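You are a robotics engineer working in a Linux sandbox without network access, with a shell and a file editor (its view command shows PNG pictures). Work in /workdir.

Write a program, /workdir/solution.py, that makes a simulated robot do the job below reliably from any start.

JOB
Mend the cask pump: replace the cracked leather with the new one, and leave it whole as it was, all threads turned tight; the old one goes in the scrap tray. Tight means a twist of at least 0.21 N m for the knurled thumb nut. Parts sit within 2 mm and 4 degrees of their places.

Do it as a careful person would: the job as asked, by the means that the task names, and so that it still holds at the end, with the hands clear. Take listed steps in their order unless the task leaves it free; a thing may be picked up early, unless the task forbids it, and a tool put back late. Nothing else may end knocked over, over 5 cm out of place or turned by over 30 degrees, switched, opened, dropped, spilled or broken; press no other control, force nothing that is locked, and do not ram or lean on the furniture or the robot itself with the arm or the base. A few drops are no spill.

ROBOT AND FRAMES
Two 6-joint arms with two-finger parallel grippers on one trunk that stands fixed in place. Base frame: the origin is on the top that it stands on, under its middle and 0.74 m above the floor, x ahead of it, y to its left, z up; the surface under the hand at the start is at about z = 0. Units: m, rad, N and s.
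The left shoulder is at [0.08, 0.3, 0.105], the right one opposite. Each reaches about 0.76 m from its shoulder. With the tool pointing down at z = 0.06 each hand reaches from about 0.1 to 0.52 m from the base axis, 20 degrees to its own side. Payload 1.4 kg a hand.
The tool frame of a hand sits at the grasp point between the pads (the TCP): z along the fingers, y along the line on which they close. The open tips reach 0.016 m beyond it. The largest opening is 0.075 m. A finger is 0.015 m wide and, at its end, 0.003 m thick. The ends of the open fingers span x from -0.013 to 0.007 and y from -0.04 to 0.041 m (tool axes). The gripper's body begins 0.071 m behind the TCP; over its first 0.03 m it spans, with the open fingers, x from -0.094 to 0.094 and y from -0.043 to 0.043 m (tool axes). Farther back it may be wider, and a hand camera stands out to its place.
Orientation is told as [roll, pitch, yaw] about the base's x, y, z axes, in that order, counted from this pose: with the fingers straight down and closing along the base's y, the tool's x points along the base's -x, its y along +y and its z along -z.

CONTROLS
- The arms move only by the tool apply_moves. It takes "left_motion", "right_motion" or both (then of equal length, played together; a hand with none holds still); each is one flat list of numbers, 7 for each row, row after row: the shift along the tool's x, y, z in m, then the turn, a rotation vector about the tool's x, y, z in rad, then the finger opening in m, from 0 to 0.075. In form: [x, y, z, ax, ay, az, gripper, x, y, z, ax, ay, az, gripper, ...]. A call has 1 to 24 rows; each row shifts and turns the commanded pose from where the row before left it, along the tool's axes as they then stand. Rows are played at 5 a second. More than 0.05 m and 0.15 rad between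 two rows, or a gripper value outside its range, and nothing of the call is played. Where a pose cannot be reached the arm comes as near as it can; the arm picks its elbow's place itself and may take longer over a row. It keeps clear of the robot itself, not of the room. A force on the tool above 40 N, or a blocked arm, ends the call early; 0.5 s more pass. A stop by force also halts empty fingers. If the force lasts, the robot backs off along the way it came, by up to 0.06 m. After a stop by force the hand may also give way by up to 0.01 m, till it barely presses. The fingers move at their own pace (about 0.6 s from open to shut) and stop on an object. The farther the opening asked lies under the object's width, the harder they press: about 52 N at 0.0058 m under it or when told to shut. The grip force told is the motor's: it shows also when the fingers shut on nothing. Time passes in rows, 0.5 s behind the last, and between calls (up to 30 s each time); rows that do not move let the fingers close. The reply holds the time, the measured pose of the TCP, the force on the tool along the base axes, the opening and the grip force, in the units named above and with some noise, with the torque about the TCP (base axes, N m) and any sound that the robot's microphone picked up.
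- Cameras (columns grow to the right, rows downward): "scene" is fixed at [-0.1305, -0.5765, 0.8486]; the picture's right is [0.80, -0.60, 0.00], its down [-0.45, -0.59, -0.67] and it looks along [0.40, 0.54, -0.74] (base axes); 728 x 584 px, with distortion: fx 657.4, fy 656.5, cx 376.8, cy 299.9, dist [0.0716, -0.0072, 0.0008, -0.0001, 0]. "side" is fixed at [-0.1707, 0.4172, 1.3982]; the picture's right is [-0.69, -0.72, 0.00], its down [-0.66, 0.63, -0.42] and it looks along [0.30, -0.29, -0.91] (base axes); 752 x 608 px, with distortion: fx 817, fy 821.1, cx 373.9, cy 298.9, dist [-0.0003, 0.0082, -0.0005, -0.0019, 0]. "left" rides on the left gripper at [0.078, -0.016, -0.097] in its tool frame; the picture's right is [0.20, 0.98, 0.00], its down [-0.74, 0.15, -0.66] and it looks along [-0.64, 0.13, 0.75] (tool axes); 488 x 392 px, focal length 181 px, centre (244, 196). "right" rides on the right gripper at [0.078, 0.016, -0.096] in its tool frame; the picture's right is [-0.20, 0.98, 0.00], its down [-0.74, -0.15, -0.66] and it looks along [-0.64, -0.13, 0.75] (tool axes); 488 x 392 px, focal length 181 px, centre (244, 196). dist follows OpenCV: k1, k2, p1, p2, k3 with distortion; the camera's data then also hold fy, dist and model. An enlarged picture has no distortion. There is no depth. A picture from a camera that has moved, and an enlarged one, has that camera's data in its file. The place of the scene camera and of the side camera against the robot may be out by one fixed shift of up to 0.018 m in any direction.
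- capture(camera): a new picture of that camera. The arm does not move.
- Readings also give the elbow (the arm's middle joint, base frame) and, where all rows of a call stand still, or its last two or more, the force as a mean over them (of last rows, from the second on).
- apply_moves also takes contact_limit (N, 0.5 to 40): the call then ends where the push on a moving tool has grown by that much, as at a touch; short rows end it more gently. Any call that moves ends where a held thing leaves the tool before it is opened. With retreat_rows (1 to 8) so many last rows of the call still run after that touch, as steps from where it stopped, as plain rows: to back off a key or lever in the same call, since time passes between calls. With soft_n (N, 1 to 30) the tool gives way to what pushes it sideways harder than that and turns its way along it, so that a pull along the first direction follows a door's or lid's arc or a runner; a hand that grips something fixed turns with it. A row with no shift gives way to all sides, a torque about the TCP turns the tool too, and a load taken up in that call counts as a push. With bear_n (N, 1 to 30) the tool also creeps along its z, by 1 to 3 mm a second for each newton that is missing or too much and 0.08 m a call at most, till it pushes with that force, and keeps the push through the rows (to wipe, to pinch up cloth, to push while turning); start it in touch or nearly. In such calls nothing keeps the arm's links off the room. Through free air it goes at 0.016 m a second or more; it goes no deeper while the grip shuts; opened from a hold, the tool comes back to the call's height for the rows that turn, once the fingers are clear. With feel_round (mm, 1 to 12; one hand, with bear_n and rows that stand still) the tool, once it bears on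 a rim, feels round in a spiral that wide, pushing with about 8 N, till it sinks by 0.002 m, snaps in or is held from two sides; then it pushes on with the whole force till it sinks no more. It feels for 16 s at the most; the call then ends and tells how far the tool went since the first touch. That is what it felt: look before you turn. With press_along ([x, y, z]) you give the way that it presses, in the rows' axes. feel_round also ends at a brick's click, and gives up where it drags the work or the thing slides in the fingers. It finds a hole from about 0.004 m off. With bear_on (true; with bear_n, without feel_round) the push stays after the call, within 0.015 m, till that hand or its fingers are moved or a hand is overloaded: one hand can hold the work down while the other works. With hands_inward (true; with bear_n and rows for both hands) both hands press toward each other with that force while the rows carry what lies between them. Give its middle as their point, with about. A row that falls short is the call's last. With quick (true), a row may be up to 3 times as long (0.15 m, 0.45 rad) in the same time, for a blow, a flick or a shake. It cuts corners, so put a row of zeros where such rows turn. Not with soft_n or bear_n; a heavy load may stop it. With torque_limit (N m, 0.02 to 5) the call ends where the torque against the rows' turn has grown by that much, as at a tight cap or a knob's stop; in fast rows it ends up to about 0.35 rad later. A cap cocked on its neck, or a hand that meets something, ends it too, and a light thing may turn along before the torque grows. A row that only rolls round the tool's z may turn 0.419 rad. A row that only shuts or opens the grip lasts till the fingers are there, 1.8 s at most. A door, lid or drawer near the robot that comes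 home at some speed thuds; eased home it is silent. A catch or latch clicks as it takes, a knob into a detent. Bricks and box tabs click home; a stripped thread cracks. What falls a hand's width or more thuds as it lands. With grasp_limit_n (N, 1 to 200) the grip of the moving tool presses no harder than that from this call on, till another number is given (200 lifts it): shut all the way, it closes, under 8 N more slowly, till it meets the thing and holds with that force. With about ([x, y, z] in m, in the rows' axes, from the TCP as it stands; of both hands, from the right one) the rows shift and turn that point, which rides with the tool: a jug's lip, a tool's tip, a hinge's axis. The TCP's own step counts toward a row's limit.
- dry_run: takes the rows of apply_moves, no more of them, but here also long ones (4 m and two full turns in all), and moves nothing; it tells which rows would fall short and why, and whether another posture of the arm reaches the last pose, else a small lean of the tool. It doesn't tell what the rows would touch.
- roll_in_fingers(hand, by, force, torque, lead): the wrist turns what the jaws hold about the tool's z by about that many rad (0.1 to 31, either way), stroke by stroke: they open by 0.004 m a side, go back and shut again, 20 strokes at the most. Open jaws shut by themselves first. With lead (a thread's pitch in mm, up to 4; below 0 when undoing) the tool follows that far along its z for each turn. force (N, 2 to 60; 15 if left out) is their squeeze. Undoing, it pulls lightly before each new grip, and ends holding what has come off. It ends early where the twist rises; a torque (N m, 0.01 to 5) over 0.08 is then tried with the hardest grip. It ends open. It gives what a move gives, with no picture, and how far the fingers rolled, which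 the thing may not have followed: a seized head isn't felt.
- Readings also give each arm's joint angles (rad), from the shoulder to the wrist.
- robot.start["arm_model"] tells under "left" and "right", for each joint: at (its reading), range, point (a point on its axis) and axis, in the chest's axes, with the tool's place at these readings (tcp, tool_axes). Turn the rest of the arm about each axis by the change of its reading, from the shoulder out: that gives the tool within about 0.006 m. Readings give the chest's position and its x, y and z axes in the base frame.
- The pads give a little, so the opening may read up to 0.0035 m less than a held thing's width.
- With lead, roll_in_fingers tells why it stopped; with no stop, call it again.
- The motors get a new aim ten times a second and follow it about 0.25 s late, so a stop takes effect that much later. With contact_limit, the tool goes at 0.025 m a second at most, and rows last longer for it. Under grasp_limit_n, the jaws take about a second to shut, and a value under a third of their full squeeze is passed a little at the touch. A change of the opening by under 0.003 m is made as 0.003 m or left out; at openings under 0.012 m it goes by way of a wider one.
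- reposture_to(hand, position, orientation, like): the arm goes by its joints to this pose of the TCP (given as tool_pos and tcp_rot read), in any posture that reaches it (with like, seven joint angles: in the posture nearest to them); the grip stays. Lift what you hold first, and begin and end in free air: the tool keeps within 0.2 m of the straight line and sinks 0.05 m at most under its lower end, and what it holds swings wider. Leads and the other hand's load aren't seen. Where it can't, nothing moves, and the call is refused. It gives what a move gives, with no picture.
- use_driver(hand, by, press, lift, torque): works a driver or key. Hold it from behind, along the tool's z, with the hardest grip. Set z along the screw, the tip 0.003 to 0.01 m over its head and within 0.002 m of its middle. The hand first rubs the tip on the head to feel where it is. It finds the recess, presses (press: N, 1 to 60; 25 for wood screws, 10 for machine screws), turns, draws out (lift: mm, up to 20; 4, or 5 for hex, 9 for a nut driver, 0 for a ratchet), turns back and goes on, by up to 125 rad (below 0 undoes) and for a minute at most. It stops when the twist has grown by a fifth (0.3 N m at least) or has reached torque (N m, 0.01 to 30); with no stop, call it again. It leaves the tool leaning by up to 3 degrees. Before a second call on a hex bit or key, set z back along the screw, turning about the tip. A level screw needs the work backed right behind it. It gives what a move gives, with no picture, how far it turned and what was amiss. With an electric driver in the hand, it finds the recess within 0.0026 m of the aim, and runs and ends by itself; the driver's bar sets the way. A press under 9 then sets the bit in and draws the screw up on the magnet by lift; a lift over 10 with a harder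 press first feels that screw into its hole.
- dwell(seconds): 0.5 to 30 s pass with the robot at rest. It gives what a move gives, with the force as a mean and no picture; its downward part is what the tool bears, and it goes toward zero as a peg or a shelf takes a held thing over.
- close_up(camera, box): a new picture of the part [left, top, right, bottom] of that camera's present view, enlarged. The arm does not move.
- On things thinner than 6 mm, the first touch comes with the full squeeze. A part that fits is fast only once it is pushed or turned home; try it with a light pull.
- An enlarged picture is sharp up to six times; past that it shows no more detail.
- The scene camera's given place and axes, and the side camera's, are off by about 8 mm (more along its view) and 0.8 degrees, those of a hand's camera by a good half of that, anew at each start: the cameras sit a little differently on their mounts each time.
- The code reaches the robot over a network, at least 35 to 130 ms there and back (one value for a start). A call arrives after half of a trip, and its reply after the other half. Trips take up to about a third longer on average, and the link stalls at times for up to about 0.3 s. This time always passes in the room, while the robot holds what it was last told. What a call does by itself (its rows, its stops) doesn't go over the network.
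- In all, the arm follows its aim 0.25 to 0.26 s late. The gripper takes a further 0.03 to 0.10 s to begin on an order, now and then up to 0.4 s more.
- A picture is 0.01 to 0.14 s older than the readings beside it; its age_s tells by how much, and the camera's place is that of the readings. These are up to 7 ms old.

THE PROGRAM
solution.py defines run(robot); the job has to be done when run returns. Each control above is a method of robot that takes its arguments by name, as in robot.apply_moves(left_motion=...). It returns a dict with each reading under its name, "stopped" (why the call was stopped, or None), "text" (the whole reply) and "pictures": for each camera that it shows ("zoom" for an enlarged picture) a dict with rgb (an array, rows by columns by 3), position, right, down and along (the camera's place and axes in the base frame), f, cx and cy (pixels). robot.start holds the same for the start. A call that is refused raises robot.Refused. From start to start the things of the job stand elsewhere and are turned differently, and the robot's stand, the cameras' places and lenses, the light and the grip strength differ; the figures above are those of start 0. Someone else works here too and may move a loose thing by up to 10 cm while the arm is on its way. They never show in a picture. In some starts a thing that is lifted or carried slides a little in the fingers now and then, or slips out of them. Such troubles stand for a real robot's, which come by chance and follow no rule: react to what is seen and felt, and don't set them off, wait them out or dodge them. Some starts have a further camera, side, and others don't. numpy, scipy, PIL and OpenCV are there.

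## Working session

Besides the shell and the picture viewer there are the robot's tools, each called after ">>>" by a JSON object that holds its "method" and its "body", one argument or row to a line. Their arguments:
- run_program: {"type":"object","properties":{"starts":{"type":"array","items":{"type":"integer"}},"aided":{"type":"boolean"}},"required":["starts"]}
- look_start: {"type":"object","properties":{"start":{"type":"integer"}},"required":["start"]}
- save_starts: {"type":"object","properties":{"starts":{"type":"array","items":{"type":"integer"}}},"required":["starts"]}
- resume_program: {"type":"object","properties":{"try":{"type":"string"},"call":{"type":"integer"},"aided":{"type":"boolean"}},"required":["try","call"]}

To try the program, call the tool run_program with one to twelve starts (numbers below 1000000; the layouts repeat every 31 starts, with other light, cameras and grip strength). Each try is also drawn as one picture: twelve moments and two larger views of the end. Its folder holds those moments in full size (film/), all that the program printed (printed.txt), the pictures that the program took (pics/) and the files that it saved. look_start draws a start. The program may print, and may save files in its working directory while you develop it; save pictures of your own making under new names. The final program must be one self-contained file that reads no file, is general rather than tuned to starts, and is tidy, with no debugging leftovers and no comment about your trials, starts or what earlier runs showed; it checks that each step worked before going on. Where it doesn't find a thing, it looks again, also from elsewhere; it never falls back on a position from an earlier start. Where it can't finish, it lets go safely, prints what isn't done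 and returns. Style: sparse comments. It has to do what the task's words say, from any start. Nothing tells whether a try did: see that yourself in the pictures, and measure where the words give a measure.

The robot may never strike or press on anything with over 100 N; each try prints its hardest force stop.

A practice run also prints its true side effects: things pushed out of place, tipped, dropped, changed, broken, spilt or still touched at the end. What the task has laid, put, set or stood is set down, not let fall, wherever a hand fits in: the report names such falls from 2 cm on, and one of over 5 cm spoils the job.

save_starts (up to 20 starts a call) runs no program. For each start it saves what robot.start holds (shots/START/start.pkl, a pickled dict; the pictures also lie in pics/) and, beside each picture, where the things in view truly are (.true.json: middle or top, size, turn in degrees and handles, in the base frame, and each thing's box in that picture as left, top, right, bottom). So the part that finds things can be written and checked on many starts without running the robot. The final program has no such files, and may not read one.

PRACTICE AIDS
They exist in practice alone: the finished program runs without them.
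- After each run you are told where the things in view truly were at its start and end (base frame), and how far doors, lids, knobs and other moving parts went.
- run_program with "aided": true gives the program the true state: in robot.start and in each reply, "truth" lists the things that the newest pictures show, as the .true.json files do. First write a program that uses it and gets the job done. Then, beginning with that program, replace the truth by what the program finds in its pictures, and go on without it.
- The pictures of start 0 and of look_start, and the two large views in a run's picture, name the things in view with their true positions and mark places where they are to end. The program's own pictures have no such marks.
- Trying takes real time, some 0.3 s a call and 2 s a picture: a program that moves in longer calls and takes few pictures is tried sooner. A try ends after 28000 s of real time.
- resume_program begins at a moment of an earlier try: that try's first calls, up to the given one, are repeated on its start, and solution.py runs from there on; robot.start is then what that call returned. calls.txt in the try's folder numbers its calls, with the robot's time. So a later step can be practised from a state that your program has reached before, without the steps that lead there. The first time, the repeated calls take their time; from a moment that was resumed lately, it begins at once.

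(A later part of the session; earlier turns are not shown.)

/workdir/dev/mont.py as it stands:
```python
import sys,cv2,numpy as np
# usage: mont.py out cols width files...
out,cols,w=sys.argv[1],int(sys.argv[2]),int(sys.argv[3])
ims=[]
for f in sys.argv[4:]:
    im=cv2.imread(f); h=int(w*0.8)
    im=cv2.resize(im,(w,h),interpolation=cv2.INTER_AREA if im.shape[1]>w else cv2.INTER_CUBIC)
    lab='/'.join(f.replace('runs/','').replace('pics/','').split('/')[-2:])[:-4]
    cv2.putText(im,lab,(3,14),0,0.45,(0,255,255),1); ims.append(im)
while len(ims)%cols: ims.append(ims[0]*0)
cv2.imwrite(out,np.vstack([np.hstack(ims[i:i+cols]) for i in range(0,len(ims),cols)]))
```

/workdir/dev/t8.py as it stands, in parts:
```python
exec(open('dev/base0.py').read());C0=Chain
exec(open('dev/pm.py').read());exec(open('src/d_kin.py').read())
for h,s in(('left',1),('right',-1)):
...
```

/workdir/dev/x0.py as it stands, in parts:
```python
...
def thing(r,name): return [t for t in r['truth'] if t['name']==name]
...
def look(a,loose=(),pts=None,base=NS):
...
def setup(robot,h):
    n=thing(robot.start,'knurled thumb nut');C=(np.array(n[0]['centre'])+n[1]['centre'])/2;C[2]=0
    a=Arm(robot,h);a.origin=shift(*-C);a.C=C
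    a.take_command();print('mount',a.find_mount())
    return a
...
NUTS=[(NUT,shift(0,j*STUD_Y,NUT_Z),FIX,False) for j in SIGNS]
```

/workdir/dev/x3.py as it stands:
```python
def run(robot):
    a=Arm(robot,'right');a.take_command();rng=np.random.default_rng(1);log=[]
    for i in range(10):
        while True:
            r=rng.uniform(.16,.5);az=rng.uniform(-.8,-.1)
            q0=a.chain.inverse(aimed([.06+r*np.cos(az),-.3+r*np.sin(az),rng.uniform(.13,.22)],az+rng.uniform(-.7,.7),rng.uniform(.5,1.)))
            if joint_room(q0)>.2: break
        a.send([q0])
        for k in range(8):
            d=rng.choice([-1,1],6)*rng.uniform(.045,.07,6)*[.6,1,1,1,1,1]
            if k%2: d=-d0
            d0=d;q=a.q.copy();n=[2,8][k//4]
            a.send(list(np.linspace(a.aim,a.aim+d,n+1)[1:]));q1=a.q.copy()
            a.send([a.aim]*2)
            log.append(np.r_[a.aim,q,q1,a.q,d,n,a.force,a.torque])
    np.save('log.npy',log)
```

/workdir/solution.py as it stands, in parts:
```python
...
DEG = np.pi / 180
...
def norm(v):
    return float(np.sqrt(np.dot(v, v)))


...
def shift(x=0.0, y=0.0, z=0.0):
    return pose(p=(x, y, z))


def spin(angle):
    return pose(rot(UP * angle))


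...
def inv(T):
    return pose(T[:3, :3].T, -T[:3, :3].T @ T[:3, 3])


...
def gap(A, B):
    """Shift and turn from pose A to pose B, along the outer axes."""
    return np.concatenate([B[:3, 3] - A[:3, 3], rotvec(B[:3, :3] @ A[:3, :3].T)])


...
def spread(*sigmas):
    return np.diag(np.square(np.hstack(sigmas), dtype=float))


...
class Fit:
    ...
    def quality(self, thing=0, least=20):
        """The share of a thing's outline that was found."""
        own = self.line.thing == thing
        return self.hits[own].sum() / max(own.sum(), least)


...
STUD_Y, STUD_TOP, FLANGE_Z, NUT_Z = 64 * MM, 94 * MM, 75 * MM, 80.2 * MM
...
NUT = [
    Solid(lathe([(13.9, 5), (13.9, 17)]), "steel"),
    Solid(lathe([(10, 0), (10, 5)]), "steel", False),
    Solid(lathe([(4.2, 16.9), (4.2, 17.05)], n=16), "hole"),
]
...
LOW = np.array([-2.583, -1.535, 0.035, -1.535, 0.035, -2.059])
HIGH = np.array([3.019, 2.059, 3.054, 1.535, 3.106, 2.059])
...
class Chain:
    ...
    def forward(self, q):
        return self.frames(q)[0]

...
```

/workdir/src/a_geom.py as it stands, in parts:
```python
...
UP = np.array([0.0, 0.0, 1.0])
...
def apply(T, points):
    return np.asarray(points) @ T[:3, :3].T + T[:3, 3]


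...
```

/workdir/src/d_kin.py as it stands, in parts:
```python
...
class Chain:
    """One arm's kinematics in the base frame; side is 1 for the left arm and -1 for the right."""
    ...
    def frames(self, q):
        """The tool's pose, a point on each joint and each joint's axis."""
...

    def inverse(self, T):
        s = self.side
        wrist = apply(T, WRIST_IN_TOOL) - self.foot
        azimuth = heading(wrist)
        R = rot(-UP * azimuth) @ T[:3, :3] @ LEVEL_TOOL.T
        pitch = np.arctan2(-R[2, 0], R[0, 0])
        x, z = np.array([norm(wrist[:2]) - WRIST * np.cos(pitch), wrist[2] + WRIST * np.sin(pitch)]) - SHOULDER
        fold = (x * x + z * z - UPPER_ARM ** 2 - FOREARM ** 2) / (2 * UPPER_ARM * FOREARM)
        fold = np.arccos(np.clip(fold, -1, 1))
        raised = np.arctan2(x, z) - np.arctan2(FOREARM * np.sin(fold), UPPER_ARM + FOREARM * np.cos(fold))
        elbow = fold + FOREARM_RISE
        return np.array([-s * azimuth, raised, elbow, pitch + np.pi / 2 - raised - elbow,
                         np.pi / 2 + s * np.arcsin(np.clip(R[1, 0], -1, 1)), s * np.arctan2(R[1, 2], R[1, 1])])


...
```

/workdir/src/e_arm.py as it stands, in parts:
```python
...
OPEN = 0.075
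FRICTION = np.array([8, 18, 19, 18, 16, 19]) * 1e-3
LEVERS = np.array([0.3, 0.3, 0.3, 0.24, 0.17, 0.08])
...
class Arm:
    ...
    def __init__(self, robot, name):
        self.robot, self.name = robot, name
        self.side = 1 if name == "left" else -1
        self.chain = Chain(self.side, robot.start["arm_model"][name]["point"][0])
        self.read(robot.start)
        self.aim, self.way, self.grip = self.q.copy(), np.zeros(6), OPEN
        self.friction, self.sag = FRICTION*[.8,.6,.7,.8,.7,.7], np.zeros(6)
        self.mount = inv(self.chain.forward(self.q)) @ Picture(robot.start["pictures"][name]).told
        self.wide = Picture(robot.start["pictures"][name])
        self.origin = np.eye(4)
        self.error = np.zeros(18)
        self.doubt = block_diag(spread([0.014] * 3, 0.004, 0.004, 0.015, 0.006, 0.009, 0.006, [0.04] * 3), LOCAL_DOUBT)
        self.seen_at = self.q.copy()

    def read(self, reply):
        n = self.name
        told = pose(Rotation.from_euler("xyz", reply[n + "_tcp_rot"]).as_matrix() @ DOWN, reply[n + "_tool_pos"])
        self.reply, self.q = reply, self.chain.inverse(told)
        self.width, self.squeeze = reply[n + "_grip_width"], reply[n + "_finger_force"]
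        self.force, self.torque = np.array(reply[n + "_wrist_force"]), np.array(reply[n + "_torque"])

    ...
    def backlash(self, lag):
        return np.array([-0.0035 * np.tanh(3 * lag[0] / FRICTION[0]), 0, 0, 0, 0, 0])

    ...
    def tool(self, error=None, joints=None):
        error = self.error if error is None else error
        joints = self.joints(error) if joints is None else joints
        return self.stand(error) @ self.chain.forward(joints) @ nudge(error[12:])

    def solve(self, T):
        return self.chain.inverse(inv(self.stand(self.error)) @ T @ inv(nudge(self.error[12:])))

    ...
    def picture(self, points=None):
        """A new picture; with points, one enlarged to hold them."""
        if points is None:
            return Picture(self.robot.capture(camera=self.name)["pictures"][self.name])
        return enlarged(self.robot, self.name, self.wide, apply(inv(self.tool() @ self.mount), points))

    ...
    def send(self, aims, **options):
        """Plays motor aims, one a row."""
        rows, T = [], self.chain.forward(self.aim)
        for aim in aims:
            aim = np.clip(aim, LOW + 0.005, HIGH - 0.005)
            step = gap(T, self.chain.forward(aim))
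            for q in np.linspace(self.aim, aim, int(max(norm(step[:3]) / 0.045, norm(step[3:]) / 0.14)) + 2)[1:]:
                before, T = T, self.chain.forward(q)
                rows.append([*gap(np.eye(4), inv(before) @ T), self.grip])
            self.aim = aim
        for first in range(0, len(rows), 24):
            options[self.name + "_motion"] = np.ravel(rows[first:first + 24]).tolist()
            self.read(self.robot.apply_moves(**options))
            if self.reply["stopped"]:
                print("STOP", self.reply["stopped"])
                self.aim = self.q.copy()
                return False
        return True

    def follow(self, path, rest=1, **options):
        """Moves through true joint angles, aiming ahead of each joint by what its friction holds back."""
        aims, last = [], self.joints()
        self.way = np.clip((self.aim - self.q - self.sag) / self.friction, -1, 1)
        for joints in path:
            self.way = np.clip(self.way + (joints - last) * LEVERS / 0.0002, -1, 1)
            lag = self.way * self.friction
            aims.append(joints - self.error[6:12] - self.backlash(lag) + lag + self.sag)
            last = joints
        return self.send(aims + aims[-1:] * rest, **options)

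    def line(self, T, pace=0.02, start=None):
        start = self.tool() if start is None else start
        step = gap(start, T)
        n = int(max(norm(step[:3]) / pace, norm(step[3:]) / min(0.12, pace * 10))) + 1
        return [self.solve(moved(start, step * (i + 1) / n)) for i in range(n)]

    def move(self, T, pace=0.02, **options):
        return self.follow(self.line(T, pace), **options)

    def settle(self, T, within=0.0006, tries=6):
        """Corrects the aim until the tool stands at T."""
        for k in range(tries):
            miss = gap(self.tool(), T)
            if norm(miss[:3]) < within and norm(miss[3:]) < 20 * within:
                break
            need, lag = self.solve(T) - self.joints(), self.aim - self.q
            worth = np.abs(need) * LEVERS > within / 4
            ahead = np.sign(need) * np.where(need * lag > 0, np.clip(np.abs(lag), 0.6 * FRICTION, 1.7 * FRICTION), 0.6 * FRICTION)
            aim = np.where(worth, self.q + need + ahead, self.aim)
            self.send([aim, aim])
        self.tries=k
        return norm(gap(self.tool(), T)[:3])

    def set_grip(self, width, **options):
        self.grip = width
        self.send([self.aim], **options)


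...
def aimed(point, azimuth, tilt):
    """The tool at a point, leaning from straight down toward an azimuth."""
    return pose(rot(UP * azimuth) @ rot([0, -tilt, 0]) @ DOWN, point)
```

```bash
cd /workdir && cat > dev/t10.py <<'E'
import glob
for f in sorted(glob.glob('src/[a-e]_*.py')): exec(open(f).read())
np.set_printoptions(precision=1,suppress=True,linewidth=190)
ch=Chain(-1,(.06,-.3))
def load(q):
    T,P,A=ch.frames(q)
    M=[(1,(P[1]+P[2])/2,1.47),(2,(P[2]+P[3])/2,.98),(3,P[4],.47),(4,P[4],.4),(5,apply(T,[-.035,0,-.09]),.7)]
    return np.array([sum(m*9.8*np.cross(p-P[j],-UP)@A[j] for k,p,m in M if k>=j) for j in range(6)])
img=np.full((4*220,6*260,3),255,np.uint8)
for n,f in enumerate(sorted(glob.glob('runs/012*/log.npy'))):
    L=np.load(f);aim,q,q1,q2,d=[L[:,6*i:6*i+6] for i in range(5)];s=np.sign(d);G=np.array([load(x) for x in q2])
    print(f)
    for j in range(6):
        ok=abs(q1-q)[:,j]>.004
        A=np.c_[s[:,j],s[:,j]*abs(G[:,j]),G[:,j],np.ones(len(L)),s[:,j]*(L[:,30]>4)][ok];y=(aim-q1)[ok,j]*1000
        c=np.linalg.lstsq(A,y,rcond=None)[0];print('  ',j+1,ok.sum(),c,'sd %.1f'%np.std(y-A@c),'creep %.1f'%np.mean((q2-q1)[:,j]*s[:,j]*1000),'G',G[:,j].min().round(1),G[:,j].max().round(1))
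        for g,l,sg in zip(abs(G[ok,j]),y,s[ok,j]): cv2.circle(img,(int(j*260+10+g/(abs(G[:,j]).max()+1e-9)*230),int(n*220+210-abs(l)*5)),2,(255,0,0) if sg>0 else (0,0,255),-1)
cv2.imwrite('dev/m.png',img)
E
python dev/t10.py
```

```text
(no output)
```

```bash
cd /workdir && python - <<'E'
s=open('src/e_arm.py').read()
a=s.index("        rows, T = [], self.chain.forward(self.aim)");b=s.index("        for first in range(0, len(rows), 24)")
s=s[:a]+'''        rows = []
        for aim in aims:
            aim = np.clip(aim, LOW + 0.005, HIGH - 0.005)
            for n in range(2, 99):
                poses = [self.chain.forward(q) for q in np.linspace(self.aim, aim, n)]
                steps = [gap(np.eye(4), inv(A) @ B) for A, B in zip(poses, poses[1:])]
                if all(norm(step[:3]) < 0.04 and norm(step[3:]) < 0.145 for step in steps):
                    break
            rows += [[*step, self.grip] for step in steps]
            self.aim = aim
'''+s[b:]
open('src/e_arm.py','w').write(s)
E
cat src/[a-e]_*.py dev/x0.py dev/x3.py > solution.py; sed -i 's/runs\/012/runs\/013/' dev/t10.py
```

```text
(no output)
```

>>> {"method": "run_program", "body": {
  "starts": [15,1,14,16],
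  "aided": true
}}

```text
start 15: the program ran to its end; ended at 225 s after 171 calls; force stops 0; side effects: none; picture: runs/013_start15/film.png
truly, at the start (base frame, m): new leather middle [0.215, 0.193, 0.01], turned -82.0 degrees; pump barrel middle [0.289, 0.05, 0.151], turned -90.0 degrees; knurled thumb nut middle [0.307, 0.114, 0.089], turned -90.0 degrees; knurled thumb nut middle [0.307, -0.014, 0.089], turned -90.0 degrees; scrap top [0.267, -0.22, 0.004], turned -90.0 degrees; leaflet middle [0.522, 0.403, 0.133], turned -94.0 degrees; scrap tray middle [0.267, -0.22, 0.011], turned -90.0 degrees
truly, at the end (base frame, m): new leather middle [0.215, 0.193, 0.01], turned -82.0 degrees; pump barrel middle [0.289, 0.05, 0.151], turned -90.0 degrees; knurled thumb nut middle [0.307, 0.114, 0.089], turned -90.0 degrees; knurled thumb nut middle [0.307, -0.014, 0.089], turned -90.0 degrees; scrap top [0.267, -0.22, 0.004], turned -90.0 degrees; leaflet middle [0.522, 0.403, 0.133], turned -94.0 degrees; scrap tray middle [0.267, -0.22, 0.011], turned -90.0 degrees

start 1: the program ran to its end; ended at 235 s after 171 calls; force stops 0; side effects: none; picture: runs/013_start1/film.png
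truly, at the start (base frame, m): new leather middle [0.214, 0.188, 0.01], turned 76.0 degrees; pump barrel middle [0.339, 0.15, 0.151], turned -90.0 degrees; knurled thumb nut middle [0.357, 0.214, 0.089], turned -90.0 degrees; knurled thumb nut middle [0.357, 0.086, 0.089], turned -90.0 degrees; scrap top [0.317, -0.12, 0.004], turned -90.0 degrees; leaflet middle [0.562, 0.332, 0.133], turned -79.0 degrees; scrap tray middle [0.317, -0.12, 0.011], turned -90.0 degrees
truly, at the end (base frame, m): new leather middle [0.214, 0.188, 0.01], turned 76.0 degrees; pump barrel middle [0.339, 0.15, 0.151], turned -90.0 degrees; knurled thumb nut middle [0.357, 0.214, 0.089], turned -90.0 degrees; knurled thumb nut middle [0.357, 0.086, 0.089], turned -90.0 degrees; scrap top [0.317, -0.12, 0.004], turned -90.0 degrees; leaflet middle [0.562, 0.332, 0.133], turned -79.0 degrees; scrap tray middle [0.317, -0.12, 0.011], turned -90.0 degrees

start 14: the program ran to its end; ended at 230 s after 171 calls; force stops 0; side effects: none; picture: runs/013_start14/film.png
truly, at the start (base frame, m): new leather middle [0.339, 0.336, 0.01], turned 53.0 degrees; pump barrel middle [0.339, 0.15, 0.151], turned -90.0 degrees; knurled thumb nut middle [0.357, 0.214, 0.089], turned -90.0 degrees; knurled thumb nut middle [0.357, 0.086, 0.089], turned -90.0 degrees; scrap top [0.317, -0.12, 0.004], turned -90.0 degrees; scrap tray middle [0.317, -0.12, 0.011], turned -90.0 degrees; leaflet middle [0.533, 0.522, 0.133], turned -91.0 degrees
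truly, at the end (base frame, m): new leather middle [0.339, 0.336, 0.01], turned 53.0 degrees; pump barrel middle [0.339, 0.15, 0.151], turned -90.0 degrees; knurled thumb nut middle [0.357, 0.214, 0.089], turned -90.0 degrees; knurled thumb nut middle [0.357, 0.086, 0.089], turned -90.0 degrees; scrap top [0.317, -0.12, 0.004], turned -90.0 degrees; leaflet middle [0.533, 0.522, 0.133], turned -91.0 degrees; scrap tray middle [0.317, -0.12, 0.011], turned -90.0 degrees

start 16: the program ran to its end; ended at 221 s after 171 calls; force stops 0; side effects: none; picture: runs/013_start16/film.png
truly, at the start (base frame, m): new leather middle [0.191, 0.393, 0.01], turned -122.0 degrees; pump barrel middle [0.339, 0.15, 0.151], turned -90.0 degrees; knurled thumb nut middle [0.357, 0.214, 0.089], turned -90.0 degrees; knurled thumb nut middle [0.357, 0.086, 0.089], turned -90.0 degrees; scrap top [0.317, -0.12, 0.004], turned -90.0 degrees; scrap tray middle [0.317, -0.12, 0.011], turned -90.0 degrees; leaflet middle [0.588, 0.514, 0.133], turned -96.0 degrees
truly, at the end (base frame, m): new leather middle [0.191, 0.393, 0.01], turned -122.0 degrees; pump barrel middle [0.339, 0.15, 0.151], turned -90.0 degrees; knurled thumb nut middle [0.357, 0.214, 0.089], turned -90.0 degrees; knurled thumb nut middle [0.357, 0.086, 0.089], turned -90.0 degrees; scrap top [0.317, -0.12, 0.004], turned -90.0 degrees; leaflet middle [0.588, 0.514, 0.133], turned -96.0 degrees; scrap tray middle [0.317, -0.12, 0.011], turned -90.0 degrees
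```

```bash
cd /workdir && python dev/t10.py
```

```text
runs/013_start1/log.npy
   1 80 [6.8 0.  0.  1.3 1.2] sd 3.3 creep 0.6 G 0.0 0.0
   2 74 [ 3.   2.4 -0.9  6.1  3.1] sd 4.7 creep 1.0 G 0.6 8.0
   3 77 [ 33.8  -2.6   5.3 -36.7   0.5] sd 6.7 creep 1.4 G 5.4 6.2
   4 73 [15.3  8.6 -2.4 -1.3 -1.4] sd 4.7 creep 3.7 G 0.5 1.3
   5 80 [ 15.3  18.1 -11.    0.3  -2.5] sd 3.4 creep 3.5 G -0.2 0.2
   6 79 [ 17.6 182.8  38.3   0.9  -2.6] sd 3.3 creep 3.9 G -0.0 0.0
runs/013_start14/log.npy
   1 80 [ 7.   0.   0.   1.7 -0.4] sd 3.6 creep 0.7 G 0.0 0.0
   2 75 [ 1.6  2.3 -0.9  8.4  3.1] sd 4.5 creep 1.1 G 0.6 8.0
   3 78 [ -7.9   4.    2.5 -21.2   1.3] sd 6.4 creep 1.0 G 5.4 6.2
   4 75 [17.7  6.6 -3.1 -0.2 -2. ] sd 4.5 creep 3.4 G 0.5 1.3
   5 79 [14.3 23.1 -4.   0.5 -3.5] sd 3.3 creep 3.6 G -0.2 0.2
   6 80 [  17.8 -240.5 -287.7    0.9   -2.9] sd 3.5 creep 3.5 G -0.0 0.0
runs/013_start15/log.npy
   1 80 [8.6 0.  0.  0.7 0.7] sd 2.8 creep 0.5 G 0.0 0.0
   2 69 [ 1.8  2.6 -1.3  9.   3.1] sd 4.6 creep 0.7 G 0.6 7.9
   3 79 [ 23.7  -0.7   3.7 -27.7  -0.8] sd 4.6 creep 1.0 G 5.4 6.2
   4 78 [17.8  4.8 -0.9 -2.4 -2.5] sd 3.4 creep 3.4 G 0.6 1.3
   5 80 [13.9 25.  -6.5  0.2 -2.9] sd 2.9 creep 3.5 G -0.2 0.2
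   6 80 [  18.8  113.4 -145.4    0.6   -3.3] sd 2.4 creep 3.9 G -0.0 0.0
runs/013_start16/log.npy
   1 80 [ 8.2  0.   0.  -0.5  0.9] sd 3.7 creep 0.6 G 0.0 0.0
   2 70 [ 2.5  2.5 -1.   7.5  3.1] sd 4.8 creep 1.2 G 0.5 7.9
   3 76 [ -2.3   3.7   1.7 -15.7  -1.5] sd 5.5 creep 1.0 G 5.4 6.2
   4 79 [15.9  8.2 -0.7 -2.8 -3. ] sd 4.1 creep 3.7 G 0.6 1.3
   5 80 [ 17.4  13.2 -11.   -1.   -2.6] sd 3.3 creep 3.1 G -0.2 0.2
   6 80 [  19.9 -127.5 -259.9   -0.6   -3. ] sd 3.5 creep 3.2 G -0.0 0.0
```

View /workdir/dev/m.png

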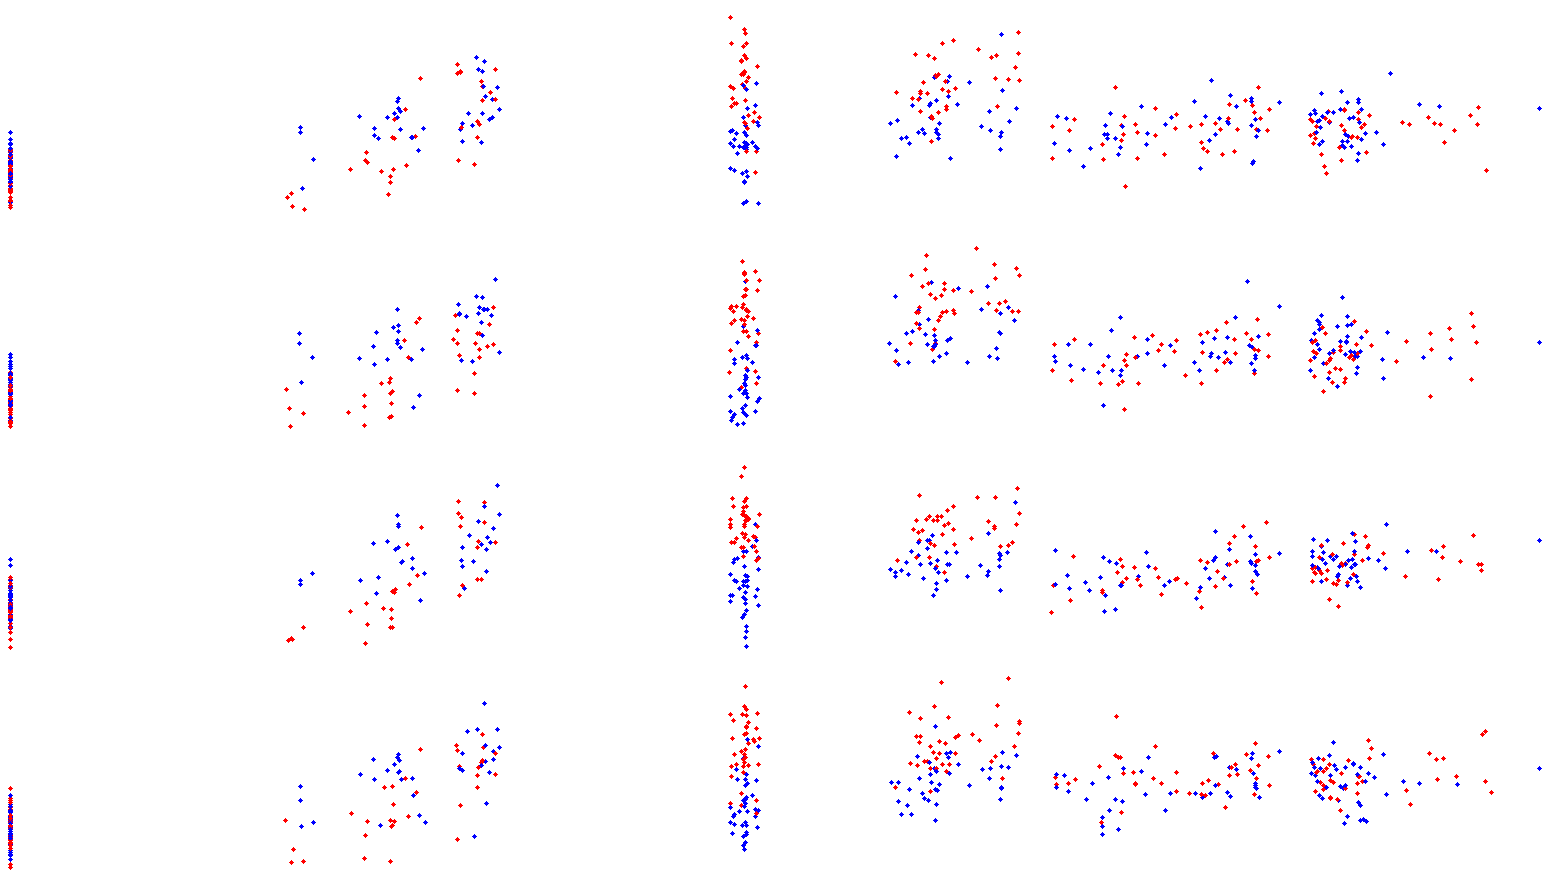

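```bash
cd /workdir && python - <<'E'
s=open('src/d_kin.py').read()
s=s.replace('''    def inverse(self, T):''','''    def weights(self, q, payload):
        """The torques of the arm's own weight and of a payload (N) on the joints."""
        T, P, axes = self.frames(q)
        centres = np.array([(P[1] + P[2]) / 2, (P[2] + P[3]) / 2, P[4], apply(T, [-0.035, 0, -0.09]), T[:3, 3]])
        levers = np.einsum("mjc,jc->mj", np.cross(UP, centres[:, None] - P), axes)
        levers *= np.arange(6) <= np.array([[1], [2], [4], [5], [5]])
        return np.array([14.4, 9.6, 8.5, 6.9]) @ levers[:4], payload * levers[4]

    def inverse(self, T):''')
open('src/d_kin.py','w').write(s)
s=open('src/e_arm.py').read()
s=s.replace("FRICTION = np.array([8, 18, 19, 18, 16, 19]) * 1e-3","""FRICTION = np.array([8, 5, 6, 12, 11.5, 13.5]) * 1e-3
FRICTION_BY_LOAD = np.array([2.4, 2.4, 2.4, 7, 7, 7]) * 1e-3
SAG = np.array([0, 3, -5.5, -3, 0, 0]) * 1e-3
GIVE = np.array([12.5, 12.5, 12.5, 40, 100, 100]) * 1e-3""")
s=s.replace("self.friction, self.sag = FRICTION*[.8,.6,.7,.8,.7,.7], np.zeros(6)","self.payload = 0.0")
s=s.replace("self.aim, self.way, self.grip = self.q.copy(), np.zeros(6), OPEN","self.aim, self.grip = self.q.copy(), OPEN")
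a=s.index("    def follow(");b=s.index("    def line(")
s=s[:a]+'''    def drag(self, q):
        """How far friction holds each joint back, and how far weight pulls it off its aim."""
        own, load = self.chain.weights(q, self.payload)
        return FRICTION + FRICTION_BY_LOAD * np.abs(own + load), SAG - GIVE * load

    def follow(self, path, rest=1, **options):
        """Moves through true joint angles, aiming ahead of each joint by what holds it back."""
        aims, last = [], self.joints()
        friction, sag = self.drag(self.q)
        way = np.clip((self.aim - self.q - sag) / friction, -1, 1)
        for joints in path:
            way = np.clip(way + (joints - last) * LEVERS / 0.0003, -1, 1)
            friction, sag = self.drag(joints)
            aims.append(joints - self.error[6:12] - self.backlash(way * friction) + way * friction + sag)
            last = joints
        return self.send(aims + aims[-1:] * rest, **options)

'''+s[b:]
a=s.index("            need, lag = self.solve(T)");b=s.index("            self.send([aim, aim])")
s=s[:a]+'''            friction, sag = self.drag(self.q)
            need, lag = self.solve(T) - self.joints(), self.aim - self.q - sag
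            ahead = np.sign(need) * np.clip(lag * np.sign(need), 0.7 * friction, 1.7 * friction)
            aim = np.where(np.abs(need) * LEVERS > within / 4, self.q + need + ahead + sag, self.aim)
'''+s[b:]
open('src/e_arm.py','w').write(s)
E
cat > dev/x2.py <<'E'
def at_nut(N,az,ti=52*DEG): return aimed(apply(N,[0,0,.008]),az,ti)@shift(-.0057,0,-.0125)
def run(robot):
    a=setup(robot,'right')
    for p,az,ti in (([0,-.2,.14],40,25),([-.03,-.13,.13],50,45),([0,-.12,.11],90,48),([-.04,-.11,.11],45,48)):
        a.move(aimed(p,az*DEG,ti*DEG));f=look(a,NUTS);print(round(f.quality(),2),f.jump)
    N=shift(0,-STUD_Y,NUT_Z);A0,A1=30*DEG,110*DEG
    a.set_grip(.04)
    a.move(shift(-.03*np.cos(A0),-.03*np.sin(A0),.01)@at_nut(N,A0));look(a,NUTS)
    a.move(shift(0,0,.003)@at_nut(N,A0),.01)
    for k in range(60):
        a.move(at_nut(N,A0));e0=gap(at_nut(N,A0),a.tool())[:3]*1000
        e=a.settle(at_nut(N,A0),.001);print(k,'settle',e0,round(e*1000,2),a.tries,end=' ')
        if k%3==0:
            f=look(a,[(NUT,N,spread(1e-4,1e-4,.001,[1e-4]*3),False)],pts=[(-.05,-.1,.02),(.05,.05,.12),(-.06,.06,.05),(.04,-.1,.12)]);print('\n   q',round(f.quality(),2),round(f.quality(1),2),f.jump,'z',round(f.T[0][2,3]*1000,2),[(t['centre'][2],t['yaw']) for t in thing(a.reply,'knurled thumb nut')])
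            N=shift(0,-STUD_Y,f.T[0][2,3])
        a.set_grip(0.018);G=inv(a.tool())@N;print(' grip',a.width,a.squeeze,gap(at_nut(N,A0),a.tool())[:3]*1000,end=' ')
        a.follow([a.solve(N@shift(0,0,.003*t)@spin((A1-A0)*t)@inv(G)) for t in np.linspace(0,1,13)[1:]]);d=gap(N,a.tool()@G);print('  ',a.force,d[:3]*1000,round(d[5]/DEG))
        if d[2]>.0015:
            a.move(shift(0,0,.007)@a.tool(),.003);d=gap(N,a.tool()@G);print('  pull',a.force,d[:3]*1000,a.width)
            if d[2]>.006: break
            a.move(N@spin(A1-A0)@inv(G))
        a.set_grip(.04)
        a.follow([a.solve(shift(0,0,.003)@at_nut(N,az)) for az in np.linspace(A1,A0,13)])
    a.move(shift(0,0,.02)@a.tool(),.003);a.picture();a.picture([(0,-.064,.07),(0,-.064,.14)])
E
cat src/[a-e]_*.py dev/x0.py dev/x2.py > solution.py
```

```text
(no output)
```

>>> {"method": "run_program", "body": {
  "starts": [15],
  "aided": true
}}

```text
start 15: the program ran to its end; ended at 359 s after 233 calls; force stops 0; side effects: cp nut2 is still touched; picture: runs/014_start15/film.png
truly, at the start (base frame, m): new leather middle [0.215, 0.193, 0.01], turned -82.0 degrees; pump barrel middle [0.289, 0.05, 0.151], turned -90.0 degrees; knurled thumb nut middle [0.307, 0.114, 0.089], turned -90.0 degrees; knurled thumb nut middle [0.307, -0.014, 0.089], turned -90.0 degrees; scrap top [0.267, -0.22, 0.004], turned -90.0 degrees; leaflet middle [0.522, 0.403, 0.133], turned -94.0 degrees; scrap tray middle [0.267, -0.22, 0.011], turned -90.0 degrees
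truly, at the end (base frame, m): new leather middle [0.215, 0.193, 0.01], turned -82.0 degrees; pump barrel middle [0.289, 0.05, 0.151], turned -90.0 degrees; knurled thumb nut middle [0.307, 0.114, 0.089], turned -90.0 degrees; knurled thumb nut middle [0.304, -0.019, 0.121], turned -19.0 degrees; scrap top [0.267, -0.22, 0.004], turned -90.0 degrees; leaflet middle [0.522, 0.403, 0.133], turned -94.0 degrees; scrap tray middle [0.267, -0.22, 0.011], turned -90.0 degrees
 0.4] 0.91 0  grip 0.0269 47.2 [-0.3 -0.3  0.3]    [-2.7  1.7 -1.4] [-0.8 -0.1  0.4] 80
12 settle [-0.9 -0.1 -0.2] 0.94 0 
   q 0.8 0.0 [ 0.5  0.1  1.   0.3 -1.2 -0.7] z 79.92 [(0.089, -90.0), (0.092, 155.0)]
 grip 0.0264 47.8 [-0.1 -0.2  0.9]    [-2.6  1.6 -1.8] [-0.6 -0.1  0.6] 80
13 settle [-0.4 -0.7  0.3] 0.85 0  grip 0.0254 55.5 [-0.4 -0.5  0.5]    [-2.1  0.7 -1.9] [-0.7 -0.7  0.2] 80
14 settle [-0.2 -1.2 -0.6] 0.83 3  grip 0.0266 47.0 [-0.1 -0.5  0.8]    [-2.2  1.5  0.2] [-0.7 -1.1 -0.6] 80
15 settle [-0.  -1.   0.3] 0.8 1 
   q 0.79 0.0 [-0.2  0.2  0.   0.6 -0.1  0.6] z 79.85 [(0.089, -90.0), (0.093, 31.0)]
 grip 0.0269 47.3 [ 0.3 -0.  -0. ]    [-2.7  1.   0.1] [-0.8 -1.   0.2] 80
16 settle [ 0.3 -1.4 -0.4] 0.78 1  grip 0.0266 47.8 [ 0.1  0.1 -0.3]    [-2.5 -0.1 -0.9] [-0.7 -0.5  0.3] 80
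17 settle [ 0.1 -1.2  0.4] 1.0 1  grip 0.0252 54.7 [ 0.3 -0.2 -0.8]    [-2.   1.7  0.2] [-0.8 -1.1  0.2] 80
18 settle [-0.1 -2.  -0.4] 0.89 3 
   q 0.79 0.0 [ 0.2 -0.1  0.3  1.1  0.  -0.1] z 79.85 [(0.089, -90.0), (0.094, -94.0)]
 grip 0.0264 45.6 [0.5 0.1 0.8]    [-2.5  1.2  0.3] [-0.3 -0.8  0.4] 80
19 settle [-0.4 -1.8 -0.4] 0.94 5  grip 0.0269 49.5 [ 1.2 -1.4  0.8]    [-4.3  1.3  0. ] [-1.8 -1.8 -0.2] 80
20 settle [-0.2 -1.8  0.1] 1.14 5  grip 0.0266 49.4 [ 0.1 -0.6  0.7]    [-3.7  0.8 -2.4] [-0.9 -0.5  0.3] 80
21 settle [ 0.3 -1.8  0.4] 0.96 1 
   q 0.78 0.0 [-0.3  0.3 -0.2 -0.1  0.1  0.3] z 79.81 [(0.089, -90.0), (0.094, 146.0)]
 grip 0.0254 55.3 [ 0.1 -0.1 -0.8]    [-2.   2.5 -0.3] [-0.8 -1.   0. ] 80
22 settle [-0.2 -2.2 -0.1] 1.65 5  grip 0.0262 55.6 [-0.1  0.5  1.2]    [-1.8  1.8 -1.1] [-0.  -0.7  0.6] 80
23 settle [ 0.3 -1.5  2.3] 1.92 5  grip 0.0266 45.5 [-0.5 -0.5 -1.7]    [-1.8  1.7 -0.2] [-0.7 -0.7  0.4] 79
24 settle [-0.7 -2.3  1.3] 0.43 4 
   q 0.81 0.0 [0.  0.3 0.4 1.3 0.  0.2] z 79.81 [(0.089, -90.0), (0.095, 31.0)]
 grip 0.0269 52.8 [ 0.  -0.3  0.3]    [-2.7  2.5  1.1] [-0.9 -0.7  0.3] 80
25 settle [-0.4 -2.8  0.7] 2.77 5  grip 0.0265 48.2 [-2.  -1.1 -1.7]    [-2.7  1.2 -3.4] [-1.  -0.4  0.6] 80
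26 settle [-0.8 -2.8  1.2] 0.8 4  grip 0.0252 55.1 [ 0.9 -1.5 -1. ]    [-2.7  0.8 -0.5] [-2.  -2.2  1.1] 80
27 settle [ 0.7 -1.2  3.6] 0.84 1 
   q 0.81 0.0 [-0.1  0.  -0.2 -0.8  0.3  0.3] z 79.77 [(0.089, -90.0), (0.096, -108.0)]
 grip 0.0269 48.2 [ 0.6 -0.  -0.3]    [-3.8  6.1  0.1] [-3.7  4.6  0.3] 79
28 settle [ 0.6 -2.5  1.9] 0.95 1  grip 0.0268 48.6 [0.5 0.  1. ]    [-3.   0.3 -1.3] [-0.7 -0.9  1.5] 80
  pull [-0.1  0.6 -1.3] [-0.7 -3.4  8. ] 0.0268
```

```bash
cd /workdir && f=runs/014_start15/printed.txt; head -30 $f; grep '   q' $f
```

```text
mount True
0.88 [  1.6 -11.3  -8.6 -63.2  59.  -45.8]
0.93 [-0.8 -0.9 -0.5 -1.   4.7  1.8]
0.85 [ 0.2 -0.3 -0.6 -2.6 -0.8 -0.8]
0.94 [-0.2  0.2  0.5 -0.6 -0.3  1.3]
0 settle [0.9 0.8 1.8] 0.7 3 
   q 0.81 0.0 [-0.4  0.3 -0.  -0.4  1.7  2.2] z 80.14 [(0.089, -90.0), (0.089, -90.0)]
 grip 0.0258 55.4 [ 0.6  0.1 -0.3]    [-3.5  1.1  0.3] [-0.5 -1.2 -0.6] 79
1 settle [0.6 0.6 0.2] 0.86 0  grip 0.0264 46.9 [ 1.2  0.4 -0.3]    [-3.2 -0.1  0.4] [-0.6 -0.6  0.4] 79
2 settle [0.9 0.8 0.4] 0.86 2  grip 0.0268 48.6 [ 0.3  0.3 -0.6]    [-2.9  0.2 -0.2] [-0.2 -1.  -0.8] 79
3 settle [0.4 0.2 1. ] 0.49 2 
   q 0.79 0.0 [ 0.4  0.4  1.2  1.7 -1.1 -0.1] z 80.11 [(0.089, -90.0), (0.089, 157.0)]
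 grip 0.0266 48.8 [1.  0.3 1. ]    [-1.9  0.2 -1.2] [-0.9 -0.4  0.1] 79
4 settle [ 2.  -0.1  2.1] 0.42 1  grip 0.025 55.5 [ 0.  -0.3 -0.2]    [-3.3  0.2 -0.7] [-0.6 -0.6  0. ] 80
5 settle [ 0.1 -0.4 -0.9] 0.96 0  grip 0.0263 46.5 [ 0.3 -0.1 -0.8]    [-3.6 -1.2 -0.8] [-0.6 -0.5  0.9] 80
6 settle [ 0.3 -1.3 -0.6] 0.93 1 
   q 0.78 0.0 [ 0.   0.1  0.1 -0.6 -0.7  0.2] z 80.03 [(0.089, -90.0), (0.09, 37.0)]
 grip 0.0266 49.1 [ 0.4 -0.2 -0.2]    [-3.2 -0.2 -0.1] [-0.8 -0.8  0.5] 79
7 settle [ 0.3 -0.2 -0. ] 0.32 0  grip 0.0268 51.9 [ 0.5  0.1 -0.1]    [-2.2  1.3 -0.8] [-0.6 -0.3  0.4] 80
8 settle [ 0.  -0.3 -1.1] 0.94 1  grip 0.0257 55.6 [ 0.4  0.  -0.7]    [-2.   1.5 -0.9] [-0.8 -0.2  0.3] 80
9 settle [-0.3 -0.7 -0.8] 0.34 3 
   q 0.78 0.0 [-0.6  0.1 -1.  -0.3  1.5  0.6] z 79.97 [(0.089, -90.0), (0.091, -92.0)]
 grip 0.0262 55.5 [-0.4 -0.4 -0.6]    [-2.   0.8 -0.3] [-0.8 -1.2 -0.8] 79
10 settle [-0.  -0.4  0.2] 0.45 0  grip 0.0265 46.1 [ 0.1 -0.2  0.3]    [-2.5  0.7 -1.4] [-0.9 -0.3  0.6] 80
11 settle [ 0.1 -0.8  0.4] 0.91 0  grip 0.0269 47.2 [-0.3 -0.3  0.3]    [-2.7  1.7 -1.4] [-0.8 -0.1  0.4] 80
12 settle [-0.9 -0.1 -0.2] 0.94 0 
   q 0.8 0.0 [ 0.5  0.1  1.   0.3 -1.2 -0.7] z 79.92 [(0.089, -90.0), (0.092, 155.0)]
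 grip 0.0264 47.8 [-0.1 -0.2  0.9]    [-2.6  1.6 -1.8] [-0.6 -0.1  0.6] 80
13 settle [-0.4 -0.7  0.3] 0.85 0  grip 0.0254 55.5 [-0.4 -0.5  0.5]    [-2.1  0.7 -1.9] [-0.7 -0.7  0.2] 80
14 settle [-0.2 -1.2 -0.6] 0.83 3  grip 0.0266 47.0 [-0.1 -0.5  0.8]    [-2.2  1.5  0.2] [-0.7 -1.1 -0.6] 80
   q 0.81 0.0 [-0.4  0.3 -0.  -0.4  1.7  2.2] z 80.14 [(0.089, -90.0), (0.089, -90.0)]
   q 0.79 0.0 [ 0.4  0.4  1.2  1.7 -1.1 -0.1] z 80.11 [(0.089, -90.0), (0.089, 157.0)]
   q 0.78 0.0 [ 0.   0.1  0.1 -0.6 -0.7  0.2] z 80.03 [(0.089, -90.0), (0.09, 37.0)]
   q 0.78 0.0 [-0.6  0.1 -1.  -0.3  1.5  0.6] z 79.97 [(0.089, -90.0), (0.091, -92.0)]
   q 0.8 0.0 [ 0.5  0.1  1.   0.3 -1.2 -0.7] z 79.92 [(0.089, -90.0), (0.092, 155.0)]
   q 0.79 0.0 [-0.2  0.2  0.   0.6 -0.1  0.6] z 79.85 [(0.089, -90.0), (0.093, 31.0)]
   q 0.79 0.0 [ 0.2 -0.1  0.3  1.1  0.  -0.1] z 79.85 [(0.089, -90.0), (0.094, -94.0)]
   q 0.78 0.0 [-0.3  0.3 -0.2 -0.1  0.1  0.3] z 79.81 [(0.089, -90.0), (0.094, 146.0)]
   q 0.81 0.0 [0.  0.3 0.4 1.3 0.  0.2] z 79.81 [(0.089, -90.0), (0.095, 31.0)]
   q 0.81 0.0 [-0.1  0.  -0.2 -0.8  0.3  0.3] z 79.77 [(0.089, -90.0), (0.096, -108.0)]
```

```bash
cd /workdir && python - <<'E'
import cv2,glob,numpy as np
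fs=sorted(glob.glob('runs/014_start15/pics/*zoom.png'));fs=[fs[i] for i in (1,5,-3,-2,-1)]+[sorted(glob.glob('runs/014_start15/pics/*right.png'))[-1]]
ims=[cv2.putText(cv2.resize(cv2.imread(f)[::-1,::-1],(520,420),interpolation=cv2.INTER_AREA),f[-13:],(3,14),0,.5,(0,255,255)) for f in fs]
print(cv2.imread(fs[0]).shape)
cv2.imwrite('dev/m.png',np.vstack([np.hstack(ims[:3]),np.hstack(ims[3:])]))
E
sed -i 's/im=cv2.imread(f); h/im=cv2.imread(f); im=im[::-1,::-1] if FLIP else im; h/; s/^ims=\[\]/import os;FLIP=os.environ.get("FLIP");ims=[]/' dev/mont.py
```

```text
(392, 488, 3)
```

View /workdir/dev/m.png

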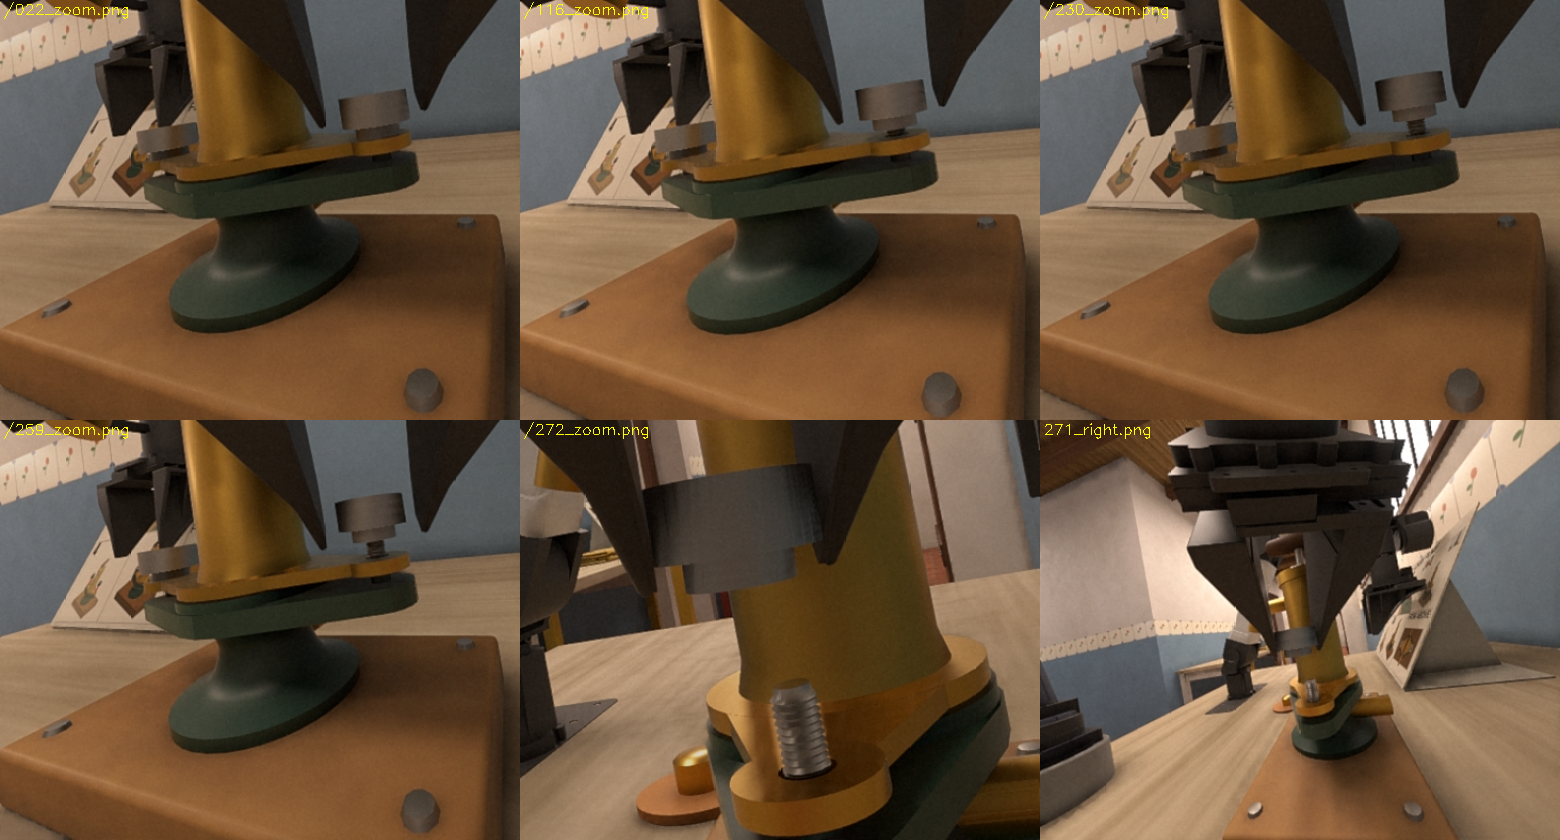

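```bash
cd /workdir && cat > dev/x4.py <<'E'
def at_nut(N,az,ti=52*DEG): return aimed(apply(N,[0,0,.008]),az,ti)@shift(-.0057,0,-.0125)
def run(robot):
    a=setup(robot,'right')
    for p,az,ti in (([0,-.2,.14],40,25),([-.03,-.13,.13],50,45),([0,-.12,.11],90,48),([-.04,-.11,.11],45,48)):
        a.move(aimed(p,az*DEG,ti*DEG));f=look(a,NUTS)
    N=shift(0,-STUD_Y,NUT_Z);A0=90*DEG
    a.set_grip(.04)
    a.move(at_nut(N,A0)@shift(0,0,-.03));look(a,NUTS)
    a.move(at_nut(N,A0),.005);look(a,NUTS);a.settle(at_nut(N,A0))
    a.set_grip(0.0);G=inv(a.tool())@N;log=[]
    def tw():
        r=a.tool()[:3,3]-N[:3,3];return (a.torque+np.cross(r,a.force))[2]
    for t in list(range(2,17,2))+list(range(14,-60,-2)):
        a.follow([a.solve(N@spin(t*DEG)@inv(G))]);w=[tw()]
        for i in range(3): a.send([a.aim]);w.append(tw())
        r=robot.capture(camera='right')
        print(t,round(gap(N,a.tool()@G)[5]/DEG,1),[x['yaw'] for x in thing(r,'knurled thumb nut')][-1],np.array(w)*100,a.force,(a.aim-a.q)*1000,a.width,[l for l in a.reply['text'].split('\n') if 'sound' in l or 'hear' in l])
        log.append(np.r_[a.aim,a.q,a.force,a.torque])
    print(a.reply['text'][-700:]);np.save('log.npy',log)
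E
cat src/[a-e]_*.py dev/x0.py dev/x4.py > solution.py
```

```text
(no output)
```

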